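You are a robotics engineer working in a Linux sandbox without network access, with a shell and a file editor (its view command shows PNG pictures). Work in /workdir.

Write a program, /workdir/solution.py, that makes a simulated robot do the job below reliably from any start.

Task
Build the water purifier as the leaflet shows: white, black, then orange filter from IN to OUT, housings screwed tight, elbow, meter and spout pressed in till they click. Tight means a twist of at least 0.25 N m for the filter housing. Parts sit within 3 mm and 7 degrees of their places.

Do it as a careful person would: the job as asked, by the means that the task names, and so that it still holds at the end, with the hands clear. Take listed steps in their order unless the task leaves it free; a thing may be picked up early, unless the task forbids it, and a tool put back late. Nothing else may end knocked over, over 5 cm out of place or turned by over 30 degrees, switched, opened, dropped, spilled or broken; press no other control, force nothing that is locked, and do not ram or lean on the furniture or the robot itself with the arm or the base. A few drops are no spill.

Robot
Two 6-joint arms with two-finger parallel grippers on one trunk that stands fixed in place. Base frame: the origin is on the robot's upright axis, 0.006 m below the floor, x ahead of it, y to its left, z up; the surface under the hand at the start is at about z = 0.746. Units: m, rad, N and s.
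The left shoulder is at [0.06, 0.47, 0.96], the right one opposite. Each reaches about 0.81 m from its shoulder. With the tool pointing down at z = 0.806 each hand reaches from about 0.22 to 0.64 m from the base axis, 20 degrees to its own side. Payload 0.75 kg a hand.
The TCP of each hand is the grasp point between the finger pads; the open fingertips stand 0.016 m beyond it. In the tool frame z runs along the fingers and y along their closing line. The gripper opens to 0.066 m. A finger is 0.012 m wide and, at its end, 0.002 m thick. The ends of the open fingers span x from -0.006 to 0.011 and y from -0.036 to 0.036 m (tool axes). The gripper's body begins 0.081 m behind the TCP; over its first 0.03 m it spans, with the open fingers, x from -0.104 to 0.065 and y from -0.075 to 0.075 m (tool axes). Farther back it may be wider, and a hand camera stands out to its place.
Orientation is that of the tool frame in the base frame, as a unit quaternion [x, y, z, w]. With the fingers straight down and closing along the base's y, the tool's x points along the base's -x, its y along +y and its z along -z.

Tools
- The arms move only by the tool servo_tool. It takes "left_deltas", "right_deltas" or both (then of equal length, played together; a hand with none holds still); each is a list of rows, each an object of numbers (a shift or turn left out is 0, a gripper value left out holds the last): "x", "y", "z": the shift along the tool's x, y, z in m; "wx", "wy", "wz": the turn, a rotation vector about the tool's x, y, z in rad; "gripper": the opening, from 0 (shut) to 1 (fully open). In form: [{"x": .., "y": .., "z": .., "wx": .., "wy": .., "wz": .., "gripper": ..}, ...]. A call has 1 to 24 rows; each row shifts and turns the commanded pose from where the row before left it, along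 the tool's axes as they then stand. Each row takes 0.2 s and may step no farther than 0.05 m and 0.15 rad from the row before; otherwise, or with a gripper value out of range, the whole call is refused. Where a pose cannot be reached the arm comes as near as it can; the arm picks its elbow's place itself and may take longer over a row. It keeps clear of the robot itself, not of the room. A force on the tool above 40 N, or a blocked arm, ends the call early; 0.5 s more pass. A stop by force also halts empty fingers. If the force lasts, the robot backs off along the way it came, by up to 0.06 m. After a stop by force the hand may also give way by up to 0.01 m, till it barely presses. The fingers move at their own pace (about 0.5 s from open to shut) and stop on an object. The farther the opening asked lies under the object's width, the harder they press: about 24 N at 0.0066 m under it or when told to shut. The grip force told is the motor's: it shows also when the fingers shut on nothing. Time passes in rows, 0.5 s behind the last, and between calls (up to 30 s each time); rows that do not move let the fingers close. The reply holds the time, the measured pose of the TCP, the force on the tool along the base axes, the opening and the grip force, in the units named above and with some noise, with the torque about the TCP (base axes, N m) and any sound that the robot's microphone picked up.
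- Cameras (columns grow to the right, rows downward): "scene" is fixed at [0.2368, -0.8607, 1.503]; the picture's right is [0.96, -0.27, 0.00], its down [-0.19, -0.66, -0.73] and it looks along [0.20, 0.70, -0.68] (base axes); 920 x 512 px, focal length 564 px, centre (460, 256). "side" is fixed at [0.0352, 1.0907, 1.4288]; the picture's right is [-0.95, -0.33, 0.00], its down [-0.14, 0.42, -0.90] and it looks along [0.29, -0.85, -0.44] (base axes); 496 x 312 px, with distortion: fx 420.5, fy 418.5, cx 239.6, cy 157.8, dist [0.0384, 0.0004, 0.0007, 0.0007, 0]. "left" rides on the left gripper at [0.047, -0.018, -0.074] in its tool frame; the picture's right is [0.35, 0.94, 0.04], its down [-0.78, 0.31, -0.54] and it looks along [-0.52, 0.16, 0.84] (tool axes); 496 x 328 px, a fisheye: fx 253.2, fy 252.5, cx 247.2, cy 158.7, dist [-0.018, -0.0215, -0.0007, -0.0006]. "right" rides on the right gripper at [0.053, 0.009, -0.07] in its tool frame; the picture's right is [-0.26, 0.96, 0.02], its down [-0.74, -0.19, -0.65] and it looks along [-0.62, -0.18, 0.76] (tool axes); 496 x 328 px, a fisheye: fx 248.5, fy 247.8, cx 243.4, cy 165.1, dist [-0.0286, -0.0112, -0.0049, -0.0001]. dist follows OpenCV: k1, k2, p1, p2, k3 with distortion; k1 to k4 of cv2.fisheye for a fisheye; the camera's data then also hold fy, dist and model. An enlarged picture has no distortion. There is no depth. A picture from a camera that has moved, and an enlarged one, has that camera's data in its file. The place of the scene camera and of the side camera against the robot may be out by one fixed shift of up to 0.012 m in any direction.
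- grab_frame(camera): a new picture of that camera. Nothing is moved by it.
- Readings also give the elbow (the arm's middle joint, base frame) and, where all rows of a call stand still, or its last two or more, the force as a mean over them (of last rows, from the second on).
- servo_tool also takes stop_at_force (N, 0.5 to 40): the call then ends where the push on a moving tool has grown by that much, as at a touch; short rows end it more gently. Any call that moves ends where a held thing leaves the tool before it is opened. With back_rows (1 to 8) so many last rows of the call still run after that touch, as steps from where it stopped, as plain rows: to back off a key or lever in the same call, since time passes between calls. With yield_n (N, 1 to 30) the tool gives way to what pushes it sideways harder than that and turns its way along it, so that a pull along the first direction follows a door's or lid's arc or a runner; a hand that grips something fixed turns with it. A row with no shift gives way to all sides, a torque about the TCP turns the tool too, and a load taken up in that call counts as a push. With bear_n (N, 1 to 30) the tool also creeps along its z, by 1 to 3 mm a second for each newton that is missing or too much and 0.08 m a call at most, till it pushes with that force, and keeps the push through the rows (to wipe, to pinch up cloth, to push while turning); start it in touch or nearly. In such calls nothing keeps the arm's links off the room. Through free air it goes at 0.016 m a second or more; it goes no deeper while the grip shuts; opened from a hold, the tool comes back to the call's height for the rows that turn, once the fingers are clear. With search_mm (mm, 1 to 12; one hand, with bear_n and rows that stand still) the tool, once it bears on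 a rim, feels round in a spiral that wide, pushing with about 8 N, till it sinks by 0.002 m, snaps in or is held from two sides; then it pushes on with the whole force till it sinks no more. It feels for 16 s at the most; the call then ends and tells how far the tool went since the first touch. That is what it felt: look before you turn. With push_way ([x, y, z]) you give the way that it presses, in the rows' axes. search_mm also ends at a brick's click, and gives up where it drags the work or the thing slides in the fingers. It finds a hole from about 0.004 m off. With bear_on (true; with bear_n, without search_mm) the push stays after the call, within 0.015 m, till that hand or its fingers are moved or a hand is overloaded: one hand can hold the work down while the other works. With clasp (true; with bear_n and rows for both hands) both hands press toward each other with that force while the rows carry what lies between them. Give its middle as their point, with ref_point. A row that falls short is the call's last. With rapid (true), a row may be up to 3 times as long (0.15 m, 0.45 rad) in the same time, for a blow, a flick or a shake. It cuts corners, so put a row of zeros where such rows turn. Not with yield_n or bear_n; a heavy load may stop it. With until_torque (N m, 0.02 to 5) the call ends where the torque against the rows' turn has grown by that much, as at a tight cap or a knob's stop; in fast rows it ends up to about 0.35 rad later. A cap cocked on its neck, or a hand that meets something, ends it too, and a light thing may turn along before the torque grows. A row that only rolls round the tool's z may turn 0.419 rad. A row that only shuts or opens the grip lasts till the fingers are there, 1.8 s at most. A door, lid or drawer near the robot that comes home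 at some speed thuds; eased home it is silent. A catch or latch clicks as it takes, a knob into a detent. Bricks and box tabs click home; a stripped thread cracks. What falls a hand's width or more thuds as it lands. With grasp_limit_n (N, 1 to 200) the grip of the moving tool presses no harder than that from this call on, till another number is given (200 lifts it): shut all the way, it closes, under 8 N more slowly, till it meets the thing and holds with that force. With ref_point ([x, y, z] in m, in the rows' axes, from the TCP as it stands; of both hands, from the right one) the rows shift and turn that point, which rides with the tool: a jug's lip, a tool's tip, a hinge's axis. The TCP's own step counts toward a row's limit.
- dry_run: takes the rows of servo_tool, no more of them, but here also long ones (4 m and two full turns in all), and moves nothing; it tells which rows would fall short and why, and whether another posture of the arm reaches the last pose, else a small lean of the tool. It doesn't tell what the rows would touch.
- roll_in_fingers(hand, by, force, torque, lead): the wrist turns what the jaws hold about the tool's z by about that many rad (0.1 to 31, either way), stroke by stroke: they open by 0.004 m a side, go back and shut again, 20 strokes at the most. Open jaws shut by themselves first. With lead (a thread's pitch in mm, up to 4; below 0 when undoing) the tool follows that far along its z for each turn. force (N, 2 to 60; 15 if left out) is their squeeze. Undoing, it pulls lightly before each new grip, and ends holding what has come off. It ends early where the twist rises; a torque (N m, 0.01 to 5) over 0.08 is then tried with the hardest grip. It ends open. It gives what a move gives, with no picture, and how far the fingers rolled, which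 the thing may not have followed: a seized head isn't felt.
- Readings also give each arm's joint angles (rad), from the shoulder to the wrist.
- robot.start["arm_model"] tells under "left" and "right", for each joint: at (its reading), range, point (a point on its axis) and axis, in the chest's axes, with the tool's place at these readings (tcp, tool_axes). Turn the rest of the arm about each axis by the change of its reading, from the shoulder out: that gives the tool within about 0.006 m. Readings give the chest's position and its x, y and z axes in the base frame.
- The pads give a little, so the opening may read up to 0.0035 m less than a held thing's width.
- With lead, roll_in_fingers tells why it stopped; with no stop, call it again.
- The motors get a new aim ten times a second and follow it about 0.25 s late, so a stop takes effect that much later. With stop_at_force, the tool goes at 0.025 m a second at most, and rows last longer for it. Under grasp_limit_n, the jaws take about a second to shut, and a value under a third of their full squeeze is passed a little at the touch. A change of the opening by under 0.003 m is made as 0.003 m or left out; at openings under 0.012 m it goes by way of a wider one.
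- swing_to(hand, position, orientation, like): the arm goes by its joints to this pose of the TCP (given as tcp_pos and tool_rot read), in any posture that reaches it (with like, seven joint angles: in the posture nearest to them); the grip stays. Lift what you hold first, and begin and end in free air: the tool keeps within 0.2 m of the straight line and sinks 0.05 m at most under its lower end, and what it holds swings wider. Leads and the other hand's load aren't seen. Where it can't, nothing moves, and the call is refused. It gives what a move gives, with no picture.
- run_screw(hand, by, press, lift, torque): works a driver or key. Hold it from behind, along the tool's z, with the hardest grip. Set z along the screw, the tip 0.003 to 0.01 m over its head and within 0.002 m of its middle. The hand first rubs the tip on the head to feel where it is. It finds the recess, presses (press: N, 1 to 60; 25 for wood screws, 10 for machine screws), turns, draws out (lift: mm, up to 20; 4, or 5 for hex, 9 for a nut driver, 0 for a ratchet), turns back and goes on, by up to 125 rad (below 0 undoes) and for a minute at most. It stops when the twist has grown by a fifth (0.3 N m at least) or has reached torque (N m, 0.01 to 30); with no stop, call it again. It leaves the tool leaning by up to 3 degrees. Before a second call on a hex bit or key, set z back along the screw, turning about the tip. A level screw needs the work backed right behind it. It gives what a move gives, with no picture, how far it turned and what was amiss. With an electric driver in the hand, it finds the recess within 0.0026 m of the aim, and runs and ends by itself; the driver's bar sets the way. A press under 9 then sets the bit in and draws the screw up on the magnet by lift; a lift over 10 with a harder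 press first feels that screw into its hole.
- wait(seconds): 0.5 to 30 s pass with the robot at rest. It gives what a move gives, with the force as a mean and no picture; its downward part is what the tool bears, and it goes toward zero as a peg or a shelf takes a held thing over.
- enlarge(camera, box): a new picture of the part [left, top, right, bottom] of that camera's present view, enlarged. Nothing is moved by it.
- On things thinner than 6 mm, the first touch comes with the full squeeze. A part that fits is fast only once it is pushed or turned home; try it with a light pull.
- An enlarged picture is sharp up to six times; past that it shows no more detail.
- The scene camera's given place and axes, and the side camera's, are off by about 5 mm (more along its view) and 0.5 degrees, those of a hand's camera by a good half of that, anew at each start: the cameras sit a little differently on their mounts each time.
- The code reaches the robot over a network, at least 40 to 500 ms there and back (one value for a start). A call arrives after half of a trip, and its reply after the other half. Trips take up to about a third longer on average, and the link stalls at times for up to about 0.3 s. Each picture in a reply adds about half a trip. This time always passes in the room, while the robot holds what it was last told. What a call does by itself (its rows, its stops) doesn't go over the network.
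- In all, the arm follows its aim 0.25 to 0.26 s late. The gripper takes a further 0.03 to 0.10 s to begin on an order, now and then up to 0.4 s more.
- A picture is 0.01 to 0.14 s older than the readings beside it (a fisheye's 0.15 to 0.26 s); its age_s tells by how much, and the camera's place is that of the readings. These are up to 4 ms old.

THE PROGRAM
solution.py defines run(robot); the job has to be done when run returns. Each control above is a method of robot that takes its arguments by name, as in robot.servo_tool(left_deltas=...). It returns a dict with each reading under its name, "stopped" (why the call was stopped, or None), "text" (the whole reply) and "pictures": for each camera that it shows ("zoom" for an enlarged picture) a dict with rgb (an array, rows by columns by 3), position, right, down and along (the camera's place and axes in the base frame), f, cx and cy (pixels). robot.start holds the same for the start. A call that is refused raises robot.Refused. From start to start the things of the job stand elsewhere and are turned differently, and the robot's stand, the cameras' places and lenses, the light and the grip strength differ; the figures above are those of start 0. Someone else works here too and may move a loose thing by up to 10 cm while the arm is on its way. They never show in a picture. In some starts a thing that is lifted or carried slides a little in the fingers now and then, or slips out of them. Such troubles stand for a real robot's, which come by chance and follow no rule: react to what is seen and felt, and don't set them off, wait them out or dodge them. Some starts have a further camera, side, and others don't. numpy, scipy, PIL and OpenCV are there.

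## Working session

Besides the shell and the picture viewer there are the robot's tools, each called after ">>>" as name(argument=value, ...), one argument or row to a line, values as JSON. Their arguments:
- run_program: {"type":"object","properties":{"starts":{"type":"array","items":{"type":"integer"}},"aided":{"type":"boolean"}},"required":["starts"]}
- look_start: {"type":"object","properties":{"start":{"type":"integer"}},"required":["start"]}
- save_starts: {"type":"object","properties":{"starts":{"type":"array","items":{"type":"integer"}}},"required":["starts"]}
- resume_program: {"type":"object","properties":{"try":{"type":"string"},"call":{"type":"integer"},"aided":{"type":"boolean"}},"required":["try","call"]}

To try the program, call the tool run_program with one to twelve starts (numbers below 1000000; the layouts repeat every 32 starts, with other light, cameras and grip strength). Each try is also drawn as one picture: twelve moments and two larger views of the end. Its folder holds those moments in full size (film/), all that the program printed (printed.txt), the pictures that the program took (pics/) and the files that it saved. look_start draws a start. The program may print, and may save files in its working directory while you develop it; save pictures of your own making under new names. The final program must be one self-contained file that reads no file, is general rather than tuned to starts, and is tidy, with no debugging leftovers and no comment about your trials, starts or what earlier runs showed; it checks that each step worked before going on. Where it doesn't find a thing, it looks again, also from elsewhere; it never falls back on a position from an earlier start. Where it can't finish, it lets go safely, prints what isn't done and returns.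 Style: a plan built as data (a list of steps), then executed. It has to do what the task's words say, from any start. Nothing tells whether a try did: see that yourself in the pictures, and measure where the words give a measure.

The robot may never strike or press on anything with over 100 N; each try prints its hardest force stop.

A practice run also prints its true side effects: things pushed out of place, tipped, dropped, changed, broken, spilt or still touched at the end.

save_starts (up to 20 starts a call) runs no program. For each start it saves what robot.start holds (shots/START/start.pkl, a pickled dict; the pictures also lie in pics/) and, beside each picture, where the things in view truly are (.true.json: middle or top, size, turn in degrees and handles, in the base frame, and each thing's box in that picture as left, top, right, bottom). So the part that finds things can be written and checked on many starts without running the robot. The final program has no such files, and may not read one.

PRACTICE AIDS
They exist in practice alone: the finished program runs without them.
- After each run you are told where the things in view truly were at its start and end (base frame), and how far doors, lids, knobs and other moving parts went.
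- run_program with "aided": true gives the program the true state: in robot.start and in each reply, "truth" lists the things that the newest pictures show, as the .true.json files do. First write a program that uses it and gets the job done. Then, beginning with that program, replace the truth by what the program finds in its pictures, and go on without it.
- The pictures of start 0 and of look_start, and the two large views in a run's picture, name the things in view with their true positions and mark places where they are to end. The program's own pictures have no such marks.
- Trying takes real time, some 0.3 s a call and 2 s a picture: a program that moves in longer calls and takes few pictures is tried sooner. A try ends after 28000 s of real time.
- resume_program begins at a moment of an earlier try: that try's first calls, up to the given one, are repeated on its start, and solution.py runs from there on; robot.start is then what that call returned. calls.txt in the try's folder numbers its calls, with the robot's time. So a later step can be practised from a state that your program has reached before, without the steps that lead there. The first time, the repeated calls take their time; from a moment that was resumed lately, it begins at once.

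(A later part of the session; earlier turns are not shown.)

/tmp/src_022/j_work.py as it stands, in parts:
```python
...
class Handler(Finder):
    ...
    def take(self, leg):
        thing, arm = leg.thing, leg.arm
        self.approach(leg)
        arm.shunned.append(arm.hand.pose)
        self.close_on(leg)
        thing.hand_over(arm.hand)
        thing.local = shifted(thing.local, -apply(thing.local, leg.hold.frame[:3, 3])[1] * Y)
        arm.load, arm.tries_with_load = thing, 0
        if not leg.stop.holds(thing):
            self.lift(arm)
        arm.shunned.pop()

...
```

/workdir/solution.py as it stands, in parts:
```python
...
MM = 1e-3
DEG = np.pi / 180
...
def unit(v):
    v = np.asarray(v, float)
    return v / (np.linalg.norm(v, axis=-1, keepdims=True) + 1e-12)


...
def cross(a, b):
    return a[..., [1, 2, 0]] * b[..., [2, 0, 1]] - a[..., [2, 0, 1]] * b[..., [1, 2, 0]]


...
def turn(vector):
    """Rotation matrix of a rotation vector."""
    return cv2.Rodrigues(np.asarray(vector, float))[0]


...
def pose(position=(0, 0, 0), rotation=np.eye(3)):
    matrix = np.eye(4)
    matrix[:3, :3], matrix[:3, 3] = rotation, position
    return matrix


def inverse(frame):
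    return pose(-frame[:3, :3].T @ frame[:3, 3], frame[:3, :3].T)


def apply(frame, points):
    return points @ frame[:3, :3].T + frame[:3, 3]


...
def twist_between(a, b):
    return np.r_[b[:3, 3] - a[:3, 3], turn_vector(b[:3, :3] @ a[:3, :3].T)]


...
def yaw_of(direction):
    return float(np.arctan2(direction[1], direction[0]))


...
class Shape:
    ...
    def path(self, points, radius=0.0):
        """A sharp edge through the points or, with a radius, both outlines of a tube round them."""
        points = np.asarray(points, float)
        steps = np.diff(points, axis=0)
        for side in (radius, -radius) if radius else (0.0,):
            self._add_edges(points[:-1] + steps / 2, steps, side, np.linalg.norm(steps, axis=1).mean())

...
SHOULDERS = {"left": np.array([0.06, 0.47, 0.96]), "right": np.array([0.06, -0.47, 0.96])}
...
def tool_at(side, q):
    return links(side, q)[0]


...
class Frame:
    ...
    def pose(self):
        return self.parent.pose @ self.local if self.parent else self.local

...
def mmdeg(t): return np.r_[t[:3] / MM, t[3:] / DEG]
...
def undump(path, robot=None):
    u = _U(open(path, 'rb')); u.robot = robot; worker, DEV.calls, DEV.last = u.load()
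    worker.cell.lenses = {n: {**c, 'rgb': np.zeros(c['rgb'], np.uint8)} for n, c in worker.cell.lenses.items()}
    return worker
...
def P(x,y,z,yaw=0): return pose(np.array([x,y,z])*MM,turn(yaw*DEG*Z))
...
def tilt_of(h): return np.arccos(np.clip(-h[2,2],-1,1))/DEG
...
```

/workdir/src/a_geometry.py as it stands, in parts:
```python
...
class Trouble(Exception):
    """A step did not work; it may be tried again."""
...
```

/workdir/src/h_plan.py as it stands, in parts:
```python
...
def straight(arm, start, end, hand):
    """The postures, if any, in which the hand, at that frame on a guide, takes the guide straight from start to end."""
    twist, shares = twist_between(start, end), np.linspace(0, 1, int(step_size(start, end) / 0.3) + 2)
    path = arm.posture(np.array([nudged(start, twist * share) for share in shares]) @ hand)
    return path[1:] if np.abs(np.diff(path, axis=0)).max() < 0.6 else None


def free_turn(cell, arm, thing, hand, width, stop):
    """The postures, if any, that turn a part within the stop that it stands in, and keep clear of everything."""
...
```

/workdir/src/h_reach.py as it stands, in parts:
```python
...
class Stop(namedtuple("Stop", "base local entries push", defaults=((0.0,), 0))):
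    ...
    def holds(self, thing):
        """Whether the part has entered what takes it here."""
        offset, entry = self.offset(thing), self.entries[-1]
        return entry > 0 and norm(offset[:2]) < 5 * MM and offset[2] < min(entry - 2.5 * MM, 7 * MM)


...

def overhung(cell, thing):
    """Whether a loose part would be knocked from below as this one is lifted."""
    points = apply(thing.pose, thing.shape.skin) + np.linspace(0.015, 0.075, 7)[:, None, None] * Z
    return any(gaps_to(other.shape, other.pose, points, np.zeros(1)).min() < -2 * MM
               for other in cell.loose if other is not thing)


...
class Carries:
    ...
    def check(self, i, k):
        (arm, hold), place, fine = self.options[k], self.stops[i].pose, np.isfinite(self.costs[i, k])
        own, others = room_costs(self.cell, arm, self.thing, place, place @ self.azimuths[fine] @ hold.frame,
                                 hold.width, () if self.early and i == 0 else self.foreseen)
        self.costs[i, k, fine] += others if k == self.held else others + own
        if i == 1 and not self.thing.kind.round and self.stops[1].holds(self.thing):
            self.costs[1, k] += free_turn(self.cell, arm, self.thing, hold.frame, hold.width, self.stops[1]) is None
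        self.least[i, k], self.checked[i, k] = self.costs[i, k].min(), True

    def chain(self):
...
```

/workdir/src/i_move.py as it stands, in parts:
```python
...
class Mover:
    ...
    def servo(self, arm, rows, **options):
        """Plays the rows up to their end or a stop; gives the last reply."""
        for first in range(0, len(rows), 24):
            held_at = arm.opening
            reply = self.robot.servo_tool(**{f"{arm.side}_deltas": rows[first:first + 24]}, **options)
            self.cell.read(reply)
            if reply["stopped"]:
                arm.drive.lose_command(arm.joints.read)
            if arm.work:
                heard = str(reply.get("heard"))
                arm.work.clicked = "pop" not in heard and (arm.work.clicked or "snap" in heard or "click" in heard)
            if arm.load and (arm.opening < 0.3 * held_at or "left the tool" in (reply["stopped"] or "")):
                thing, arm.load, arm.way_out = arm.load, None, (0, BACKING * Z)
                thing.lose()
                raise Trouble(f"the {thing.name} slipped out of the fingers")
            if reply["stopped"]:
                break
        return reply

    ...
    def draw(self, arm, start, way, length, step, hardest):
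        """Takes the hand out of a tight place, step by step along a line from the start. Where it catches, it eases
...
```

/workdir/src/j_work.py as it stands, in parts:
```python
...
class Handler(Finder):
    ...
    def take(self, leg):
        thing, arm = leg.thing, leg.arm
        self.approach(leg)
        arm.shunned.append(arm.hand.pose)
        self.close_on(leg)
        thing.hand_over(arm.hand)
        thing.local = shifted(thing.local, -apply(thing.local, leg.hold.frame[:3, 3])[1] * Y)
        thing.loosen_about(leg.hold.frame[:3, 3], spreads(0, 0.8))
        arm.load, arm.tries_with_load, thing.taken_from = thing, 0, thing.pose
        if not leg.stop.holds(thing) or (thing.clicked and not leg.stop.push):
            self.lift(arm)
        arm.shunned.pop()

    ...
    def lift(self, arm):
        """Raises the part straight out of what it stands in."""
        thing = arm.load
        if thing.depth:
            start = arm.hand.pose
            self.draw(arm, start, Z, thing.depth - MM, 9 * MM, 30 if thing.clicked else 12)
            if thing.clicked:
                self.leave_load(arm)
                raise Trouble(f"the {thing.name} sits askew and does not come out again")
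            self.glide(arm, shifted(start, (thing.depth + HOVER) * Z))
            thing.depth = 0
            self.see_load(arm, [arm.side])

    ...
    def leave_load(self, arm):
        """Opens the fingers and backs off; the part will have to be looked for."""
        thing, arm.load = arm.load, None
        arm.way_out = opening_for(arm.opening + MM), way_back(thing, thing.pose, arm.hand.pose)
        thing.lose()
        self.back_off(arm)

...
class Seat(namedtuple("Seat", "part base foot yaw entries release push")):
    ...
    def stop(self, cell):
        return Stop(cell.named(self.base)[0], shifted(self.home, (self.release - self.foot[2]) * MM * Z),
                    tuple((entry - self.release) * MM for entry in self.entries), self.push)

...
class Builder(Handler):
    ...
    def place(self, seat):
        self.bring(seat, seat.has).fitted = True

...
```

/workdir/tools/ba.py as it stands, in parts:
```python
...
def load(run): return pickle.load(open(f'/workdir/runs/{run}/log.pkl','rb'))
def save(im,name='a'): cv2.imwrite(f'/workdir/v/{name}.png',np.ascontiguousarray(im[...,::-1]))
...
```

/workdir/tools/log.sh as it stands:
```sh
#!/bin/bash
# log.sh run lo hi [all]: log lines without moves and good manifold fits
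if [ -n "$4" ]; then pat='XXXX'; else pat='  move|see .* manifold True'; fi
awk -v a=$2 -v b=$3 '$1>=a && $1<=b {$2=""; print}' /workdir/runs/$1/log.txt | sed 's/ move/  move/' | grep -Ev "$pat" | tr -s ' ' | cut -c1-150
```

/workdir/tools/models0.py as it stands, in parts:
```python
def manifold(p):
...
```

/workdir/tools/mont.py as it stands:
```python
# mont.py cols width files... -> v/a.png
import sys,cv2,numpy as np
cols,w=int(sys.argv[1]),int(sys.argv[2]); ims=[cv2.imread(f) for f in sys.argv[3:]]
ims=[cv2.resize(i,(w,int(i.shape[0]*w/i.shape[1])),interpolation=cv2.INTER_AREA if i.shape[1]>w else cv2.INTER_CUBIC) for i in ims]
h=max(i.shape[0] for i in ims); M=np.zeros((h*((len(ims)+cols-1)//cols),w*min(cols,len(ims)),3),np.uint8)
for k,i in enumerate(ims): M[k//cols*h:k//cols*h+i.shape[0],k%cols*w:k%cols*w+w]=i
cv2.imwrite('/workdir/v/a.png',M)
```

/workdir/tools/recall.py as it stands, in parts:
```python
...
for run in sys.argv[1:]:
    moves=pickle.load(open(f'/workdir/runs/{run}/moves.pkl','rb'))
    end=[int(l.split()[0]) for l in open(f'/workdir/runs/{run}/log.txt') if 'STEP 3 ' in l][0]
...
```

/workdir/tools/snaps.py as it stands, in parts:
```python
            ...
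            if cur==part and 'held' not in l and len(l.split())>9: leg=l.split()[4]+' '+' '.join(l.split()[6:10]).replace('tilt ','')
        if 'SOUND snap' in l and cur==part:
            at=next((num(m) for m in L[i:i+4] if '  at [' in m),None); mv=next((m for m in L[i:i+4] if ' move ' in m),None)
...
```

```bash
cd /workdir && cat > tools/gauge.py <<'E'
import sys,glob,re,numpy as np
num=lambda l,k=1:np.array(l.split('[')[k].split(']')[0].replace(',',' ').split(),float)
w=lambda y:(y+180)%360-180
for f in sorted(glob.glob(f'runs/{sys.argv[1]}_*/log.txt')):
    s='';seen=0
    for l in open(f):
        p=l.split()
        if ' LEG spout' in l and 'held' not in l and len(p)>9: leg=p[4]+p[6][0]+p[8]
        if 'GAUGE' in l and len(p)>6:
            if p[3]=='open': s='%s %s %s h%4.0f | %4.1f |'%(f[14:17],p[0],leg,float(p[-1]),seen)
            s+=' %s %4.1f(%s)'%(p[3][:3],num(l)[5],p[5][2:])
        if 'CLOSED' in l and s: s+=' c%s'%num(l)[:2]
        if 'SEEN spout True' in l:
            seen=w(num(l)[5]-180)
            if s: print(s,'| %4.1f'%seen); s=''
E
python tools/gauge.py 042
```

```text
111 141 2.3r3>0 h-106 | -0.4 | ope -1.2(.78) c[ 0.1 -0.5] shu -2.1(.85) tur -6.2(.71) sun  2.3(.71) ope -7.0(.74) |  1.6
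111 331 2.4r4>0 h-100 |  4.8 | ope  3.9(.75) c[-0.3 -0.6] shu -1.9(.77) tur  5.9(.73) sun  2.4(.78) ope -6.7(.72) |  2.4
112 168 2.2r3>0 h-108 | -2.7 | ope -2.0(.75) c[-0.8 -0.4] shu -8.7(.81) tur -10.6(.84) sun -7.4(.81) ope -8.1(.78) |  3.0
112 360 2.3r2>0 h-102 |  2.7 | ope  2.8(.71) c[ 0.6 -1.2] shu -7.4(.76) tur -1.4(.77) sun -4.8(.81) ope -1.9(.73) |  2.8
114 194 2.6r4>0 h -90 | -0.2 | ope -0.3(.81) c[0.5 0.2] shu -7.8(.87) tur -12.1(.82) sun -3.5(.89) ope -7.1(.78) |  7.3
 ope  2.2(.86) | -93.2
117 147 2.3r3>0 h-103 |  1.7 | ope  2.4(.71) c[-0.3  0.3] shu  1.1(.67) tur -2.6(.64) sun -7.6(.53) ope -0.9(.65) | -1.3
118 151 2.3r3>0 h  81 |  5.2 | ope  6.1(.76) c[0.4 0.7] shu  7.2(.84) tur  2.4(.77) sun  3.0(.66) ope -1.3(.65) |  1.8
118 353 2.3r3>0 h-105 |  0.6 | ope  1.2(.74) c[ 0.3 -0.7] shu -7.3(.84) tur -8.8(.67) sun  2.2(.75) ope -8.1(.61) |  5.8
128 145 2.3r3>0 h-103 |  1.5 | ope -2.5(.79) c[-1.1  0.6] shu -1.1(.87) tur -9.8(.71) sun -2.9(.80) ope  0.8(.61) |  1.2
128 284 2.4r3>0 h-101 |  3.7 | ope -0.2(.78) c[0.3 1. ] shu  2.4(.80) tur -2.6(.74) sun -3.0(.73) ope -5.5(.63) |  0.9
128 420 2.4r3>0 h-104 |  0.3 | ope -2.4(.74) c[-0.1 -0.1] shu  2.0(.82) tur -11.4(.60) sun -9.9(.77) ope  1.4(.65) |  1.8
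128 559 2.4r3>0 h-106 | -0.1 | ope -0.7(.74) c[-1.  -0.1] shu -3.0(.71) tur -8.3(.70) sun -2.4(.75) ope -3.3(.67) |  1.2
128 695 2.4r3>0 h-101 |  3.6 | ope -0.3(.75) c[1.  0.8] shu  8.0(.72) tur -4.8(.80) sun -7.1(.75) ope -2.1(.61) | -0.9
132 150 2.6r4>0 h  72 | -3.5 | ope -2.1(.74) c[0.  0.9] shu -5.2(.68) tur -0.1(.63) sun -2.7(.56) ope -8.1(.48) | -2.4
135 144 2.6r4>0 h -89 |  0.8 | ope  1.1(.79) c[-0.1  0.6] shu -10.2(.85) tur -5.0(.75) sun -5.3(.80) ope -5.3(.63) |  6.3
135 235 2.6r4>0 h -89 |  1.0 | ope -2.5(.78) c[-0.5  0.9] shu -10.4(.83) tur -10.4(.78) sun -6.8(.79) ope  4.6(.77) |  4.2
```

```bash
cd /workdir && g(){ awk -v a=$2 '/GAUGE/ && $1>=a && n++<5 {printf "%04d\n",$1}' runs/042_start$1/log.txt | while read n; do ls runs/042_start$1/fit/${n}_* | tail -1; done; }; python3 tools/mont.py 5 360 $(g 114 194; g 135 144; g 118 353; g 112 168)
```

```text
(no output)
```

View /workdir/v/a.png

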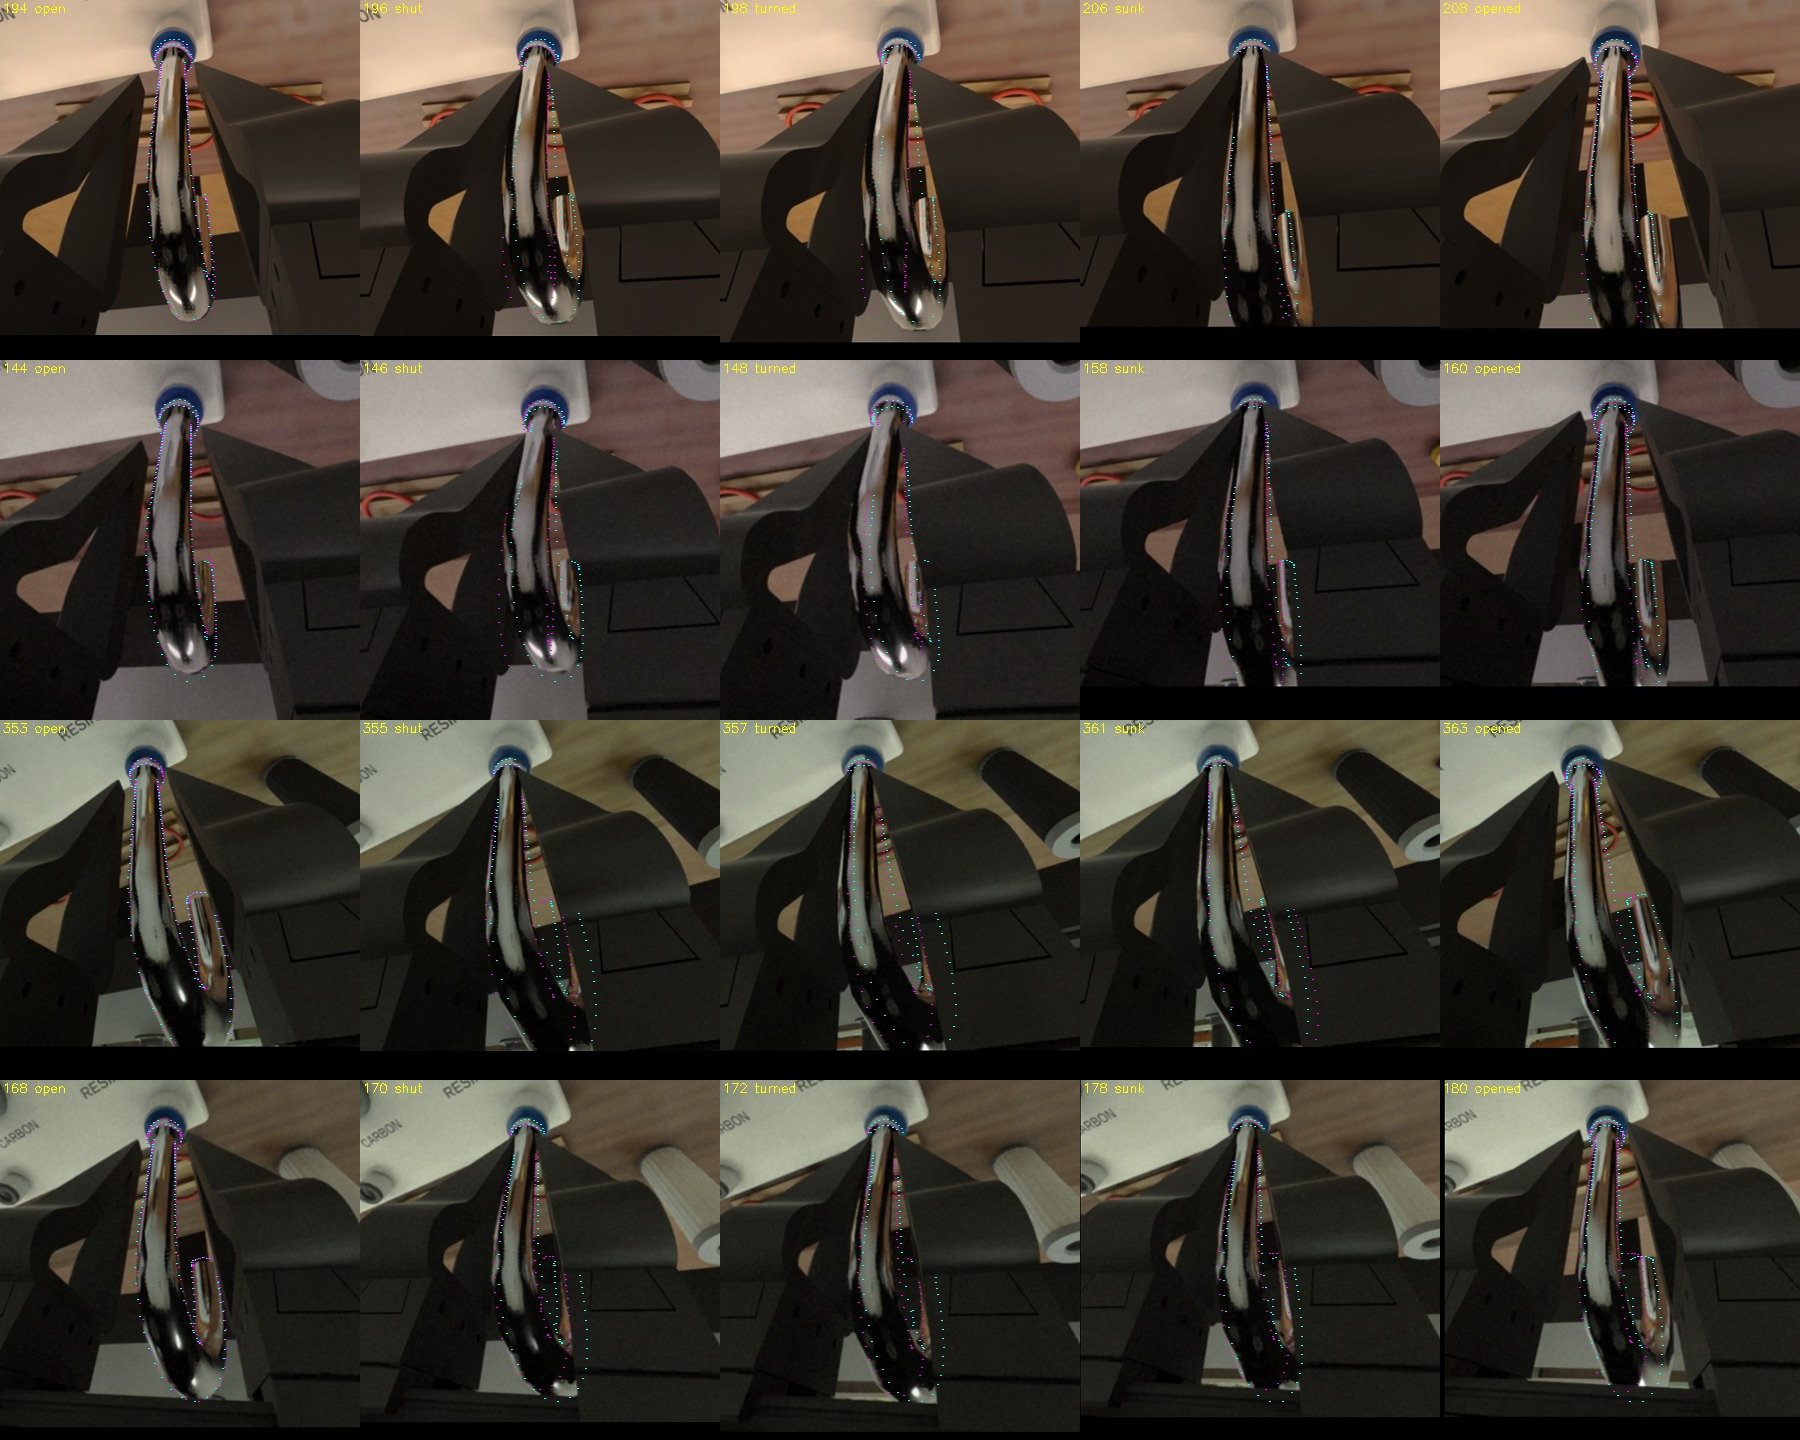

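```bash
cd /workdir && cat > tools/shut.py <<'E'
# hand displacement at the port between the 'open' and 'shut' gauges: read and seen
import sys,glob,json,os,cv2,numpy as np
os.chdir('/tmp'); exec(open('/workdir/solution.py').read()); os.chdir('/workdir')
for d in sorted(glob.glob(f'runs/{sys.argv[1]}_*')):
    w=undump(d+'/state/s3.pkl'); c=w.cell; P=apply(c.manifold.pose,np.array([-.078,-.125,.04]))
    pics=sorted(glob.glob(d+'/pics/*zoom.png'),key=lambda f:int(f.split('/')[-1].split('_')[0]))
    calls=[int(l.split()[0]) for l in open(d+'/calls.txt') if 'enlarge' in l]; pic=dict(zip(calls,pics))
    G=[l.split() for l in open(d+'/log.txt') if 'GAUGE' in l or 'SEEN spout True' in l]
    for i,(a,b) in enumerate(zip(G,G[1:])):
        if a[3]!='open': continue
        A,B=[json.load(open(pic[int(x[0])][:-3]+'json')) for x in (a,b)]; ia,ib=[cv2.imread(pic[int(x[0])]) for x in (a,b)]
        Ra,Rb=[np.array([j['right'],j['down'],j['along']]) for j in (A,B)]
        def blue(im,j,R):
            f=im.astype(float)+5; m=(f[...,0]/f[...,2]>1.7)&(f[...,0]>50); m[int(.3*len(m)):]=0
            n,l,st,_=cv2.connectedComponentsWithStats(m.astype(np.uint8)); k=1+st[1:,4].argmax(); ys,xs=np.nonzero(l==k)
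            (x,y),r=cv2.minEnclosingCircle(np.c_[xs,ys].astype(np.float32)); ray=np.array([(x-j['cx'])/j['f'],(y-j['cy'])/j['f'],1])@R
            return np.array(j['position'])+ray*(P[2]-j['position'][2])/ray[2]
        try: slack=-(blue(ib,B,Rb)-blue(ia,A,Ra))
        except Exception: slack=np.zeros(3)*np.nan
        read=np.array(B['position'])-A['position']; yaw=float(a[-1])*DEG+yaw_of(c.manifold.pose[:3,0]); y=turn(yaw*Z)@X; x=cross(y,Z)
        rad=unit((P-SHOULDERS['right'])*(1,1,0)); fin=next((g for g in G[i:] if g[2]=='SEEN'),['0'])[-1].strip(']')
        print(d[-3:],a[0],'off tangent %.0f'%(np.arcsin(abs(y@rad))/DEG),'read(x,y,z)',np.array([read@x,read@y,read[2]])/MM,'slack',np.array([slack@x,slack@y])/MM,'final %.1f'%((float(fin or 0))%360-180))
E
python tools/shut.py 042
```

```text
111 141 off tangent 71 read(x,y,z) [ 0.   0.2 -0.9] slack [ 0.6 -0.4] final 1.6
111 331 off tangent 66 read(x,y,z) [-0.2  0.  -0.5] slack [ 0.3 -0.1] final 2.4
112 168 off tangent 50 read(x,y,z) [-0.5  0.1 -0.6] slack [ 0.7 -0.8] final -180.0
112 360 off tangent 45 read(x,y,z) [-0.3  0.4  0.2] slack [ 0.9 -1.4] final 2.8
114 194 off tangent 45 read(x,y,z) [-0.8  0.9 -0.2] slack [0.5 0.2] final 7.3
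117 147 off tangent 45 read(x,y,z) [-0.   0.3 -1.6] slack [-0.3 -0.2] final -1.3
118 151 off tangent 25 read(x,y,z) [-0.1 -0.3 -0.6] slack [nan nan] final 1.8
118 353 off tangent 31 read(x,y,z) [-0.4  0.7 -0.6] slack [ 1.  -1.2] final 5.8
128 145 off tangent 38 read(x,y,z) [-0.3  0.1 -0.7] slack [ 1.3 -1.5] final 1.2
128 284 off tangent 36 read(x,y,z) [ 0.1 -0.3 -0.3] slack [ 1.1 -1. ] final 0.9
128 420 off tangent 39 read(x,y,z) [-0.2 -0.  -0.2] slack [ 0.7 -1.1] final 1.8
128 559 off tangent 41 read(x,y,z) [-0.1  0.4  0.3] slack [ 1.4 -0.6] final 1.2
128 695 off tangent 36 read(x,y,z) [-0.5  0.1  1.2] slack [ 1.  -1.8] final -0.9
132 150 off tangent 42 read(x,y,z) [-0.2  0.2 -0.4] slack [nan nan] final -2.4
135 144 off tangent 37 read(x,y,z) [-0.6  1.3 -0.3] slack [-1.   0.2] final 6.3
135 235 off tangent 37 read(x,y,z) [-0.5  0.6  0.3] slack [-0.7  0.2] final 4.2
```

```bash
cd /workdir
cat > tools/roll.py <<'E'
import sys,glob,json,os,cv2,numpy as np
os.chdir('/tmp'); exec(open('/workdir/solution.py').read()); os.chdir('/workdir')
num=lambda l,k=1:np.array(l.split('[')[k].split(']')[0].replace(',',' ').split(),float)
R=[]
for d in sorted(glob.glob('runs/*')):
    if d[5:8]<sys.argv[1] or not os.path.exists(d+'/moves.pkl'): continue
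    L=open(d+'/log.txt').readlines(); M=pickle.load(open(d+'/moves.pkl','rb')); closed=None
    for i,l in enumerate(L):
        if ' CLOSED ' in l: closed=(l.split()[3],int(l.split()[0]),i)
        if 'SOUND snap' in l and closed[0]=='spout' and not any('INHAND' in m for m in L[closed[2]:i]):
            after=next((num(m) for m in L[i:] if 'SEEN spout True' in m),None)
            if after is None: continue
            k=max(j for j,m in enumerate(M) if m['call']<closed[1]); s=M[k]['side']; a,b=tool_at(s,M[k]['q']),tool_at(s,M[k+1]['q0'])
            t=twist_between(pose(),inverse(a@pose(.01*Z))@b@pose(.01*Z))
            e=tool_at(s,[m for m in M if m['call']<=int(l.split()[0])][-1]['q']); u=twist_between(pose(),inverse(b@pose(.01*Z))@e@pose(.01*Z))
            R.append((d[5:8]+' '+d[14:],*mmdeg(t),*mmdeg(u),tilt_of(a),after[5]%360-180))
A=np.array([r[1:] for r in R]); np.save('/tmp/roll.npy',A); y=A[:,-1]; v=A[:,-2]<10
print(len(A),'sd',y.std().round(2),'mean',y.mean().round(2))
np.set_printoptions(precision=2)
for soft in (.02,.05,.1,.2,.3,.5,1):
    p=A[:,0]*np.tanh(A[:,1]/soft)/5.9/DEG; k=np.linalg.lstsq(np.c_[p,p*0+1][v],y[v],rcond=None)[0]; g=p[v]@y[v]/(p[v]@p[v]); r=(y-g*p)[v]; print(soft,k,'gain %.2f rms %.2f max %.1f'%(g,np.sqrt((r**2).mean()),abs(r).max()))
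for r in sorted(R,key=lambda r:-abs(r[-1]))[:16]: print(r[0],np.array(r[1:4]),'later',np.array(r[7:10]).round(1),'%.1f'%r[-1])
E
python tools/roll.py 027
```

```text
60 sd 2.65 mean 1.22
0.02 [0.03 1.24] gain 0.06 rms 2.99 max 10.2
0.05 [0.03 1.23] gain 0.06 rms 2.98 max 10.3
0.1 [0.03 1.24] gain 0.07 rms 2.98 max 10.3
0.2 [0.02 1.24] gain 0.06 rms 2.99 max 10.3
0.3 [0.01 1.24] gain 0.07 rms 2.99 max 10.3
0.5 [-0.    1.25] gain 0.06 rms 2.99 max 10.2
1 [-0.04  1.28] gain 0.05 rms 3.00 max 9.8
038 111 [ 1.85  1.25 -0.09] later [1.  0.9 2. ] -9.1
042 114 [0.69 1.55 0.08] later [ 2.6  1.2 14.2] 7.3
039 118 [0.29 0.76 0.08] later [1.9 0.3 3.7] 6.3
042 135 [1.24 1.05 0.15] later [ 4.3  1.6 17.8] 6.3
042 118 [0.06 0.53 0.53] later [2.5 0.6 3.4] 5.8
039 114 [0.72 0.7  0.25] later [ 2.   0.7 14.6] 5.7
037 101 [-0.01  0.06  0.1 ] later [2.2 0.5 3. ] 5.1
038 112 [ 0.58  0.14 -0.02] later [ 1.4 -0.6  3.1] 4.7
027 16 [0.54 0.07 0.11] later [ 3.7  0.8 15.1] 4.4
039 132 [0.17 1.22 0.1 ] later [-2.8  1.7  2.6] -4.4
042 135 [ 1.31  0.42 -0.15] later [ 2.7  1.8 15.9] 4.2
039 117 [0.42 0.12 0.4 ] later [ 2.8 -0.1  3.5] 4.0
032 31 [0.44 0.26 0.32] later [2.3 0.5 2.3] 3.0
042 112 [ 0.33 -0.06  0.38] later [2.3 0.2 2.1] 3.0
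038 132 [-0.29  0.81  0.08] later [-2.9  1.7  2.5] -2.9
042 112 [ 0.21 -0.05 -0.2 ] later [1.3 0.1 1.8] 2.8
```

```bash
cd /workdir && python - <<'E'
import numpy as np
np.set_printoptions(precision=2,suppress=True,linewidth=200)
A=np.load('/tmp/roll.npy'); A=A[(A[:,-2]<10)&(A[:,-1]>-8)]; y=A[:,-1]
print(np.array([np.corrcoef(A[:,i],y)[0,1] for i in range(12)])); print(A[:,:12].mean(0)); print(A[:,:12].std(0))
for n,F in dict(dx=A[:,[0]],dxs=A[:,[0]]*np.tanh(A[:,[1]]/.1),lx=A[:,[6]],both=A[:,[0,6]],three=A[:,[0,6,8]],yaw=A[:,[0,6,11]],xy=np.c_[A[:,0],A[:,6],A[:,6]*A[:,7]]).items():
    k=np.linalg.lstsq(F,y,rcond=None)[0]; print(n,k,np.sqrt(((y-F@k)**2).mean()).round(2))
E
tools/log.sh 038_start111 1098 1126 all | grep -v "see .* manifold" | cut -c1-125 | tail -32
```

```text
[ 0.47  0.06 -0.2   0.07  0.02  0.25  0.56  0.23  0.57 -0.13 -0.53 -0.16]
[ 0.21  0.21  0.32 -0.    0.05  0.04  1.73  0.02  3.64 -1.   -2.54 -0.03]
[0.38 0.52 0.36 0.14 0.16 0.16 1.53 0.94 3.89 0.78 1.87 2.24]
dx [3.84] 2.21
dxs [2.64] 2.54
lx [0.85] 1.96
both [2.14 0.65] 1.78
three [1.11 0.49 0.17] 1.69
yaw [ 2.56  0.58 -0.21] 1.73
xy [1.73 0.59 0.33] 1.61
1098 move right 1 err [-3. 2.7 3.8 0.2 0.2 0.4] F [-2.5 -0.6 7.5] T [-0.28, 0.1, 0.03] op 10.5 push 0
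1098 at [ -81.5 -122.5 20.4 0.3 -0.1 -179.6]
1099 move right 1 err [-5.4 4.8 1.7 0.2 0.1 0.5] F [ 0.4 5.5 15.6] T [-0.32, 0.17, -0.01] op 10.5 push 6
1099 at [ -81.3 -122.5 20.1 0.1 -0.2 -179.5]
1100 move right 1 err [-6. 5.5 2. 0.3 0.2 0.7] F [-2.8 -0.2 18.1] T [0.16, -0.05, 0.0] op 10.5 push 12
1100 at [ -81.4 -122.6 20.1 0.2 -0.2 -179.3]
1101 SOUND snap
1101 move right 1 err [-6.8 5.1 0.6 0.2 0.3 0.6] F [-0.7 4. 22.9] T [-0.15, 0.2, -0.06] op 10.5 push 18
1101 at [ -82.3 -123.2 18.7 0.4 -0.1 -179.4]
1102 move right 1 err [-3.7 2.2 0.2 -0. 0.5 0.4] F [-10.7 -11.1 3.6] T [0.27, -0.14, 0.06] op 10.5 push 0
1102 at [ -82.3 -123.3 18.9 0.5 0.1 -179.6]
1104 move right 1 err [ 0.2 1. 0.8 0.2 -0. -0.2] F [ 0.1 0.6 -5.7] T [0.12, -0.17, 0.02] op 25.7 push 0
1105 move right 1 err [0.1 1.1 0.7 0.3 0. 0. ] F [ 0.5 1.1 -5.9] T [0.13, -0.2, 0.05] op 25.7 push 0
1106 move right 6 err [-0.7 1.4 0.7 0.3 0.1 0.6] F [ 1. 2.6 -5.9] T [0.16, -0.17, -0.01] op 25.7 push 0
1108 move right 32 err [ 0.9 -0.3 2.8 -0.5 -0.3 0.1] F [ 3.4 -6. 3.2] T [-0.16, -0.15, 0.03] op 25.7
1109 see scene spout True e0.77 c0.70 s0.79 [-0.1 -0.1 0.4 0.1 6.4 6.3]
1110 see side spout True e0.74 c0.70 s0.79 [-0.1 -0.2 0.3 0.3 3.2 1.4]
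1113 move right 33 err [ 0.3 -0.1 -1.8 -0.1 0.5 0.1] F [-14.4 -6.2 -6.8] T [0.0, -0.24, -0.08] op 65.6
1114 see right spout True e0.69 c0.70 s0.81 [ 0.1 -0.5 2.1 0.9 -7.1 5.7]
1116 move right 18 err [-0.8 -0.6 0.6 0.4 -0.1 0.1] F [4.1 5.6 4.5] T [-0.17, 0.2, 0.04] op 65.6
1117 see right spout True e0.73 c0.70 s0.81 [ 0.2 -0.2 1.4 -1.2 -8. 7.8]
1119 move right 22 err [-0.7 -0.1 -0.3 -0.3 -0.1 -0. ] F [ -7.7 -15.2 -7. ] T [0.14, -0.12, 0.01] op 65.6
1120 see right spout True e0.82 c0.70 s0.86 [-0.1 -0.1 -0.1 -1.8 -4.7 7.8]
1120 SEEN spout True [ -78. -124.9 20.9 -0. 0.1 170.9]
1120 LEG spout 2.6 1.9s right tilt 0>0 w12 from [344.3 -94.6 839.4] to [ -78. -125. 24.] yaw 180 True
1123 move right 37 err [-0.7 0.6 0.8 0.1 0. -0.1] F [ 4.4 6.5 -1. ] T [0.12, -0.09, -0.03] op 25.7
1124 see right spout True e0.92 c0.70 s0.89 [-0.6 0.4 0.6 -0.6 -1.1 1.4]
1125 move right 1 err [ 0.5 -0.5 -1.4 -0.3 0.1 0. ] F [0.4 0.8 3.2] T [-0.18, 0.07, -0.01] op 25.7
1126 move right 5 err [ 0.1 -0.7 0.2 -0. -0.2 -0. ] F [0.6 0.7 3.8] T [-0.16, 0.17, 0.0] op 25.7
```

```bash
cd /workdir && g(){ awk -v a=$2 '/GAUGE/ && $1>=a && n++<5 {printf "%04d\n",$1}' runs/042_start$1/log.txt | while read n; do ls runs/042_start$1/fit/${n}_* | tail -1; done; }; python3 tools/mont.py 5 300 $(g 118 151; g 132 150)
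```

```text
(no output)
```

View /workdir/v/a.png

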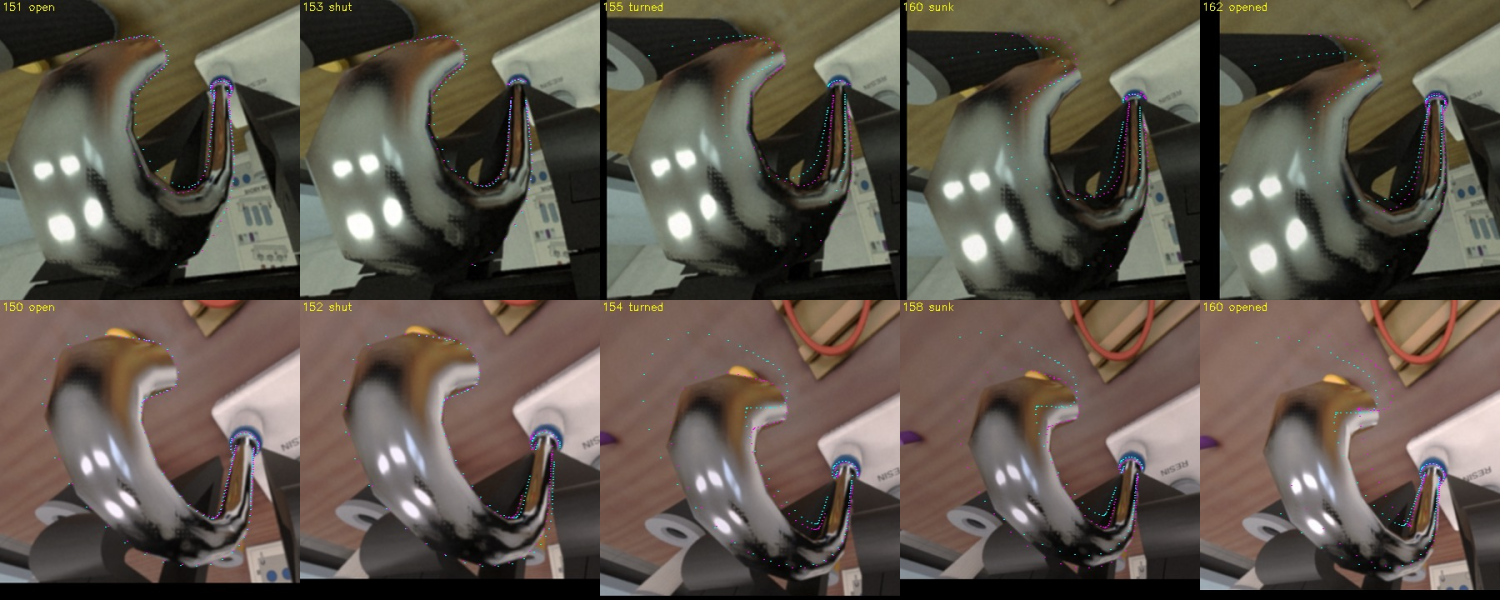

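```bash
cd /workdir && ls runs/042_start114/pics | grep -c true; grep -l -i spout shots/*/pics/*.true.json 2>/dev/null | wc -l; ls shots/*/pics/*.true.json | wc -l; f=$(grep -l -i spout shots/*/pics/*.true.json | head -1); echo $f; python -c "
import json,sys
for f in '$f'.split():
    j=json.load(open(f)); print([x for x in (j if isinstance(j,list) else j['things']) if 'spout' in x['name']])"; sed -n '/^def straight/,/^def /p' src/h_plan.py; sed -n '/^class Arm/,$p' src/f_arm.py | sed -n '10,50p'; grep -n "^SLACK\|^STIFF\|^FRICTION" src/*.py
```

```text
0
0
64

def straight(arm, start, end, hand):
    """The postures, if any, in which the hand, at that frame on a guide, takes the guide straight from start to end."""
    twist, shares = twist_between(start, end), np.linspace(0, 1, int(step_size(start, end) / 0.3) + 2)
    path = arm.posture(np.array([nudged(start, twist * share) for share in shares]) @ hand)
    return path[1:] if np.abs(np.diff(path, axis=0)).max() < 0.6 else None


def free_turn(cell, arm, thing, hand, width, stop):
        self.wrist = Frame(estimate, self.joints, pose(), SLACK)
        self.hand = Frame(estimate, self.wrist, pose(), spreads(0.5, 0.2))
        tool = self.tool_in(start)
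        self.joints.read = posture(side, tool)
        self.mount = inverse(tool) @ picture_pose(start["pictures"][side])
        self.camera = Frame(estimate, self.wrist, self.mount, spreads(3.5, 0.4))
        self.drive = Drive(side, self.joints.read)
        lens = self.mount[:3, 3] - 0.009 * self.mount[:3, 2]
        self.body = np.vstack([BODY * MM, np.r_[lens, 0.016], np.r_[lens * (0.65, 1, 1.15), 0.012]])

    @property
    def q(self):
        return self.joints.angles

    def tool_in(self, reply):
        return pose(reply[f"{self.side}_tcp_pos"], Rotation.from_quat(reply[f"{self.side}_tool_rot"]).as_matrix())

    def read(self, tool):
        """Takes in a reading of the tool's pose; what was learnt of the arm's slack holds only nearby."""
        q = posture(self.side, tool)
        kept = np.exp(-np.abs(q - self.joints.read).sum() / 0.8)
        self.joints.read = q
        self.wrist.local = nudged(pose(), kept * twist_between(pose(), self.wrist.local))
        self.wrist.fade(kept)
        self.wrist.loosen((1 - kept ** 2) * SLACK)

    def posture(self, hand):
        return posture(self.side, hand @ inverse(self.wrist.local @ self.hand.local))

    def balls(self, q, opening, load=None):
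        """The middles of balls that cover the forearm, the gripper and points of a load, and their radii."""
        tool, _, points = links(self.side, q)
        local = np.vstack([finger_balls(opening), self.body] + ([] if load is None else [np.c_[load, 0 * load[:, 0]]]))
        middles = local[:, :3] @ np.swapaxes(tool[..., :3, :3], -1, -2) + tool[..., None, :3, 3]
        shares = np.linspace(0.15, 1, 6)[:, None]
        forearm = points[..., None, 3, :] * (1 - shares) + points[..., None, 2, :] * shares
        return np.concatenate([middles, forearm], -2), np.r_[local[:, 3], np.full(len(shares), 0.036)]

    def screens(self, own_view):
        """The shapes with which the arm hides things, and their poses."""
        fingers = (fingers_shape(round(self.opening / MM)), self.hand.pose)
src/f_arm.py:5:SLACK = spreads(0.4, 0.15)
src/f_arm.py:6:FRICTION = np.array([2, 12.5, 8, 2.5, 4, 2.5]) * 1e-3
src/f_arm.py:7:STIFFNESS = np.array([200.0, 285, 270, 75, 56, 9])
```

```bash
cd /workdir && cat tools/ed.py && cp -r src src_041 && python - <<'E'
import sys; sys.path.insert(0,'tools')
def sub(f,a,b):
    s=open('src/'+f).read(); assert s.count(a)==1,(f,a,s.count(a)); open('src/'+f,'w').write(s.replace(a,b))
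# tangential hold for the spout in its port
sub('h_reach.py','''            self.costs[1, k] += free_turn(self.cell, arm, self.thing, hold.frame, hold.width, self.stops[1]) is None
''','''            self.costs[1, k] += free_turn(self.cell, arm, self.thing, hold.frame, hold.width, self.stops[1]) is None
            self.costs[1, k] += rolling_cost(arm, place, hold) if self.thing.name == "spout" else 0
''')
sub('h_reach.py','''def overhung(''','''def rolling_cost(arm, place, hold):
    """How apt a tube in its port is to roll between the pads. It rolls as it slides through them, and as the arm gives
    way aslant to the first pad that touches; to a push square to its plane, the arm gives way straight."""
    outward = unit((place[:3, 3] - SHOULDERS[arm.side]) * (1, 1, 0))
    return 2 * hold.cost + 8 * (outward @ (place @ hold.frame)[:3, 1]) ** 2


def overhung(''')
# no pulling at clicked fittings
sub('i_move.py','''            if arm.work:
                heard = str(reply.get("heard"))
                arm.work.clicked = "pop" not in heard and (arm.work.clicked or "snap" in heard or "click" in heard)
''','''            if arm.work and any(sound in str(reply.get("heard")) for sound in ("snap", "click")):
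                arm.work.clicked = True
''')
sub('j_work.py','''        if not leg.stop.holds(thing) or (thing.clicked and not leg.stop.push):''','''        if not leg.stop.holds(thing):''')
sub('j_work.py','''            self.draw(arm, start, Z, thing.depth - MM, 9 * MM, 30 if thing.clicked else 12)
            if thing.clicked:
                self.leave_load(arm)
                raise Trouble(f"the {thing.name} sits askew and does not come out again")
''','''            self.draw(arm, start, Z, thing.depth - MM, 9 * MM, 12)
''')
E
grep -n "clicked" src/*.py; grep -h "SOUND" runs/03[3-9]*/log.txt | awk '{print $4,$5,$6}' | sort | uniq -c; for d in runs/03[2-9]*; do awk '/CLOSED/{c=$4} /SOUND snap/{s=1;next} s&&/ move /{print c,$NF; s=0}' $d/log.txt 2>/dev/null; done | sort | uniq -c
```

```text
def sub(f,a,b,n=1):
    f='/workdir/'+f; s=open(f).read(); assert s.count(a)>=1,(f,a); assert n==0 or s.count(a)==1,('many',f,a); open(f,'w').write(s.replace(a,b))
def between(f,a,b,new):
    f='/workdir/'+f; s=open(f).read(); i=s.index(a); j=s.index(b,i+1) if b else len(s); open(f,'w').write(s[:i]+new+s[j:])
src/g_cell.py:25:        self.name, self.depth, self.clicked, self.fitted = name, SOCKET_DEPTH, False, False
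src/i_move.py:25:                arm.work.clicked = True
src/j_work.py:143:            if stopped or thing.clicked or height < lowest + 0.7 * MM:
src/j_work.py:294:        return thing.kind.round or (self.has(thing, 7 * MM, 20 * DEG) and not thing.clicked)
src/j_work.py:390:        self.bring(seat, lambda thing: seat.has(thing) if thing.clicked
      2 pop  
    103 snap  
      2 thud  
      5 elbow 12
     20 elbow 18
     11 elbow 24
      2 elbow 30
      7 meter 12
     22 meter 18
      7 meter 24
      1 spout 0
     16 spout 12
     18 spout 18
      1 spout 24
      2 spout 6
```

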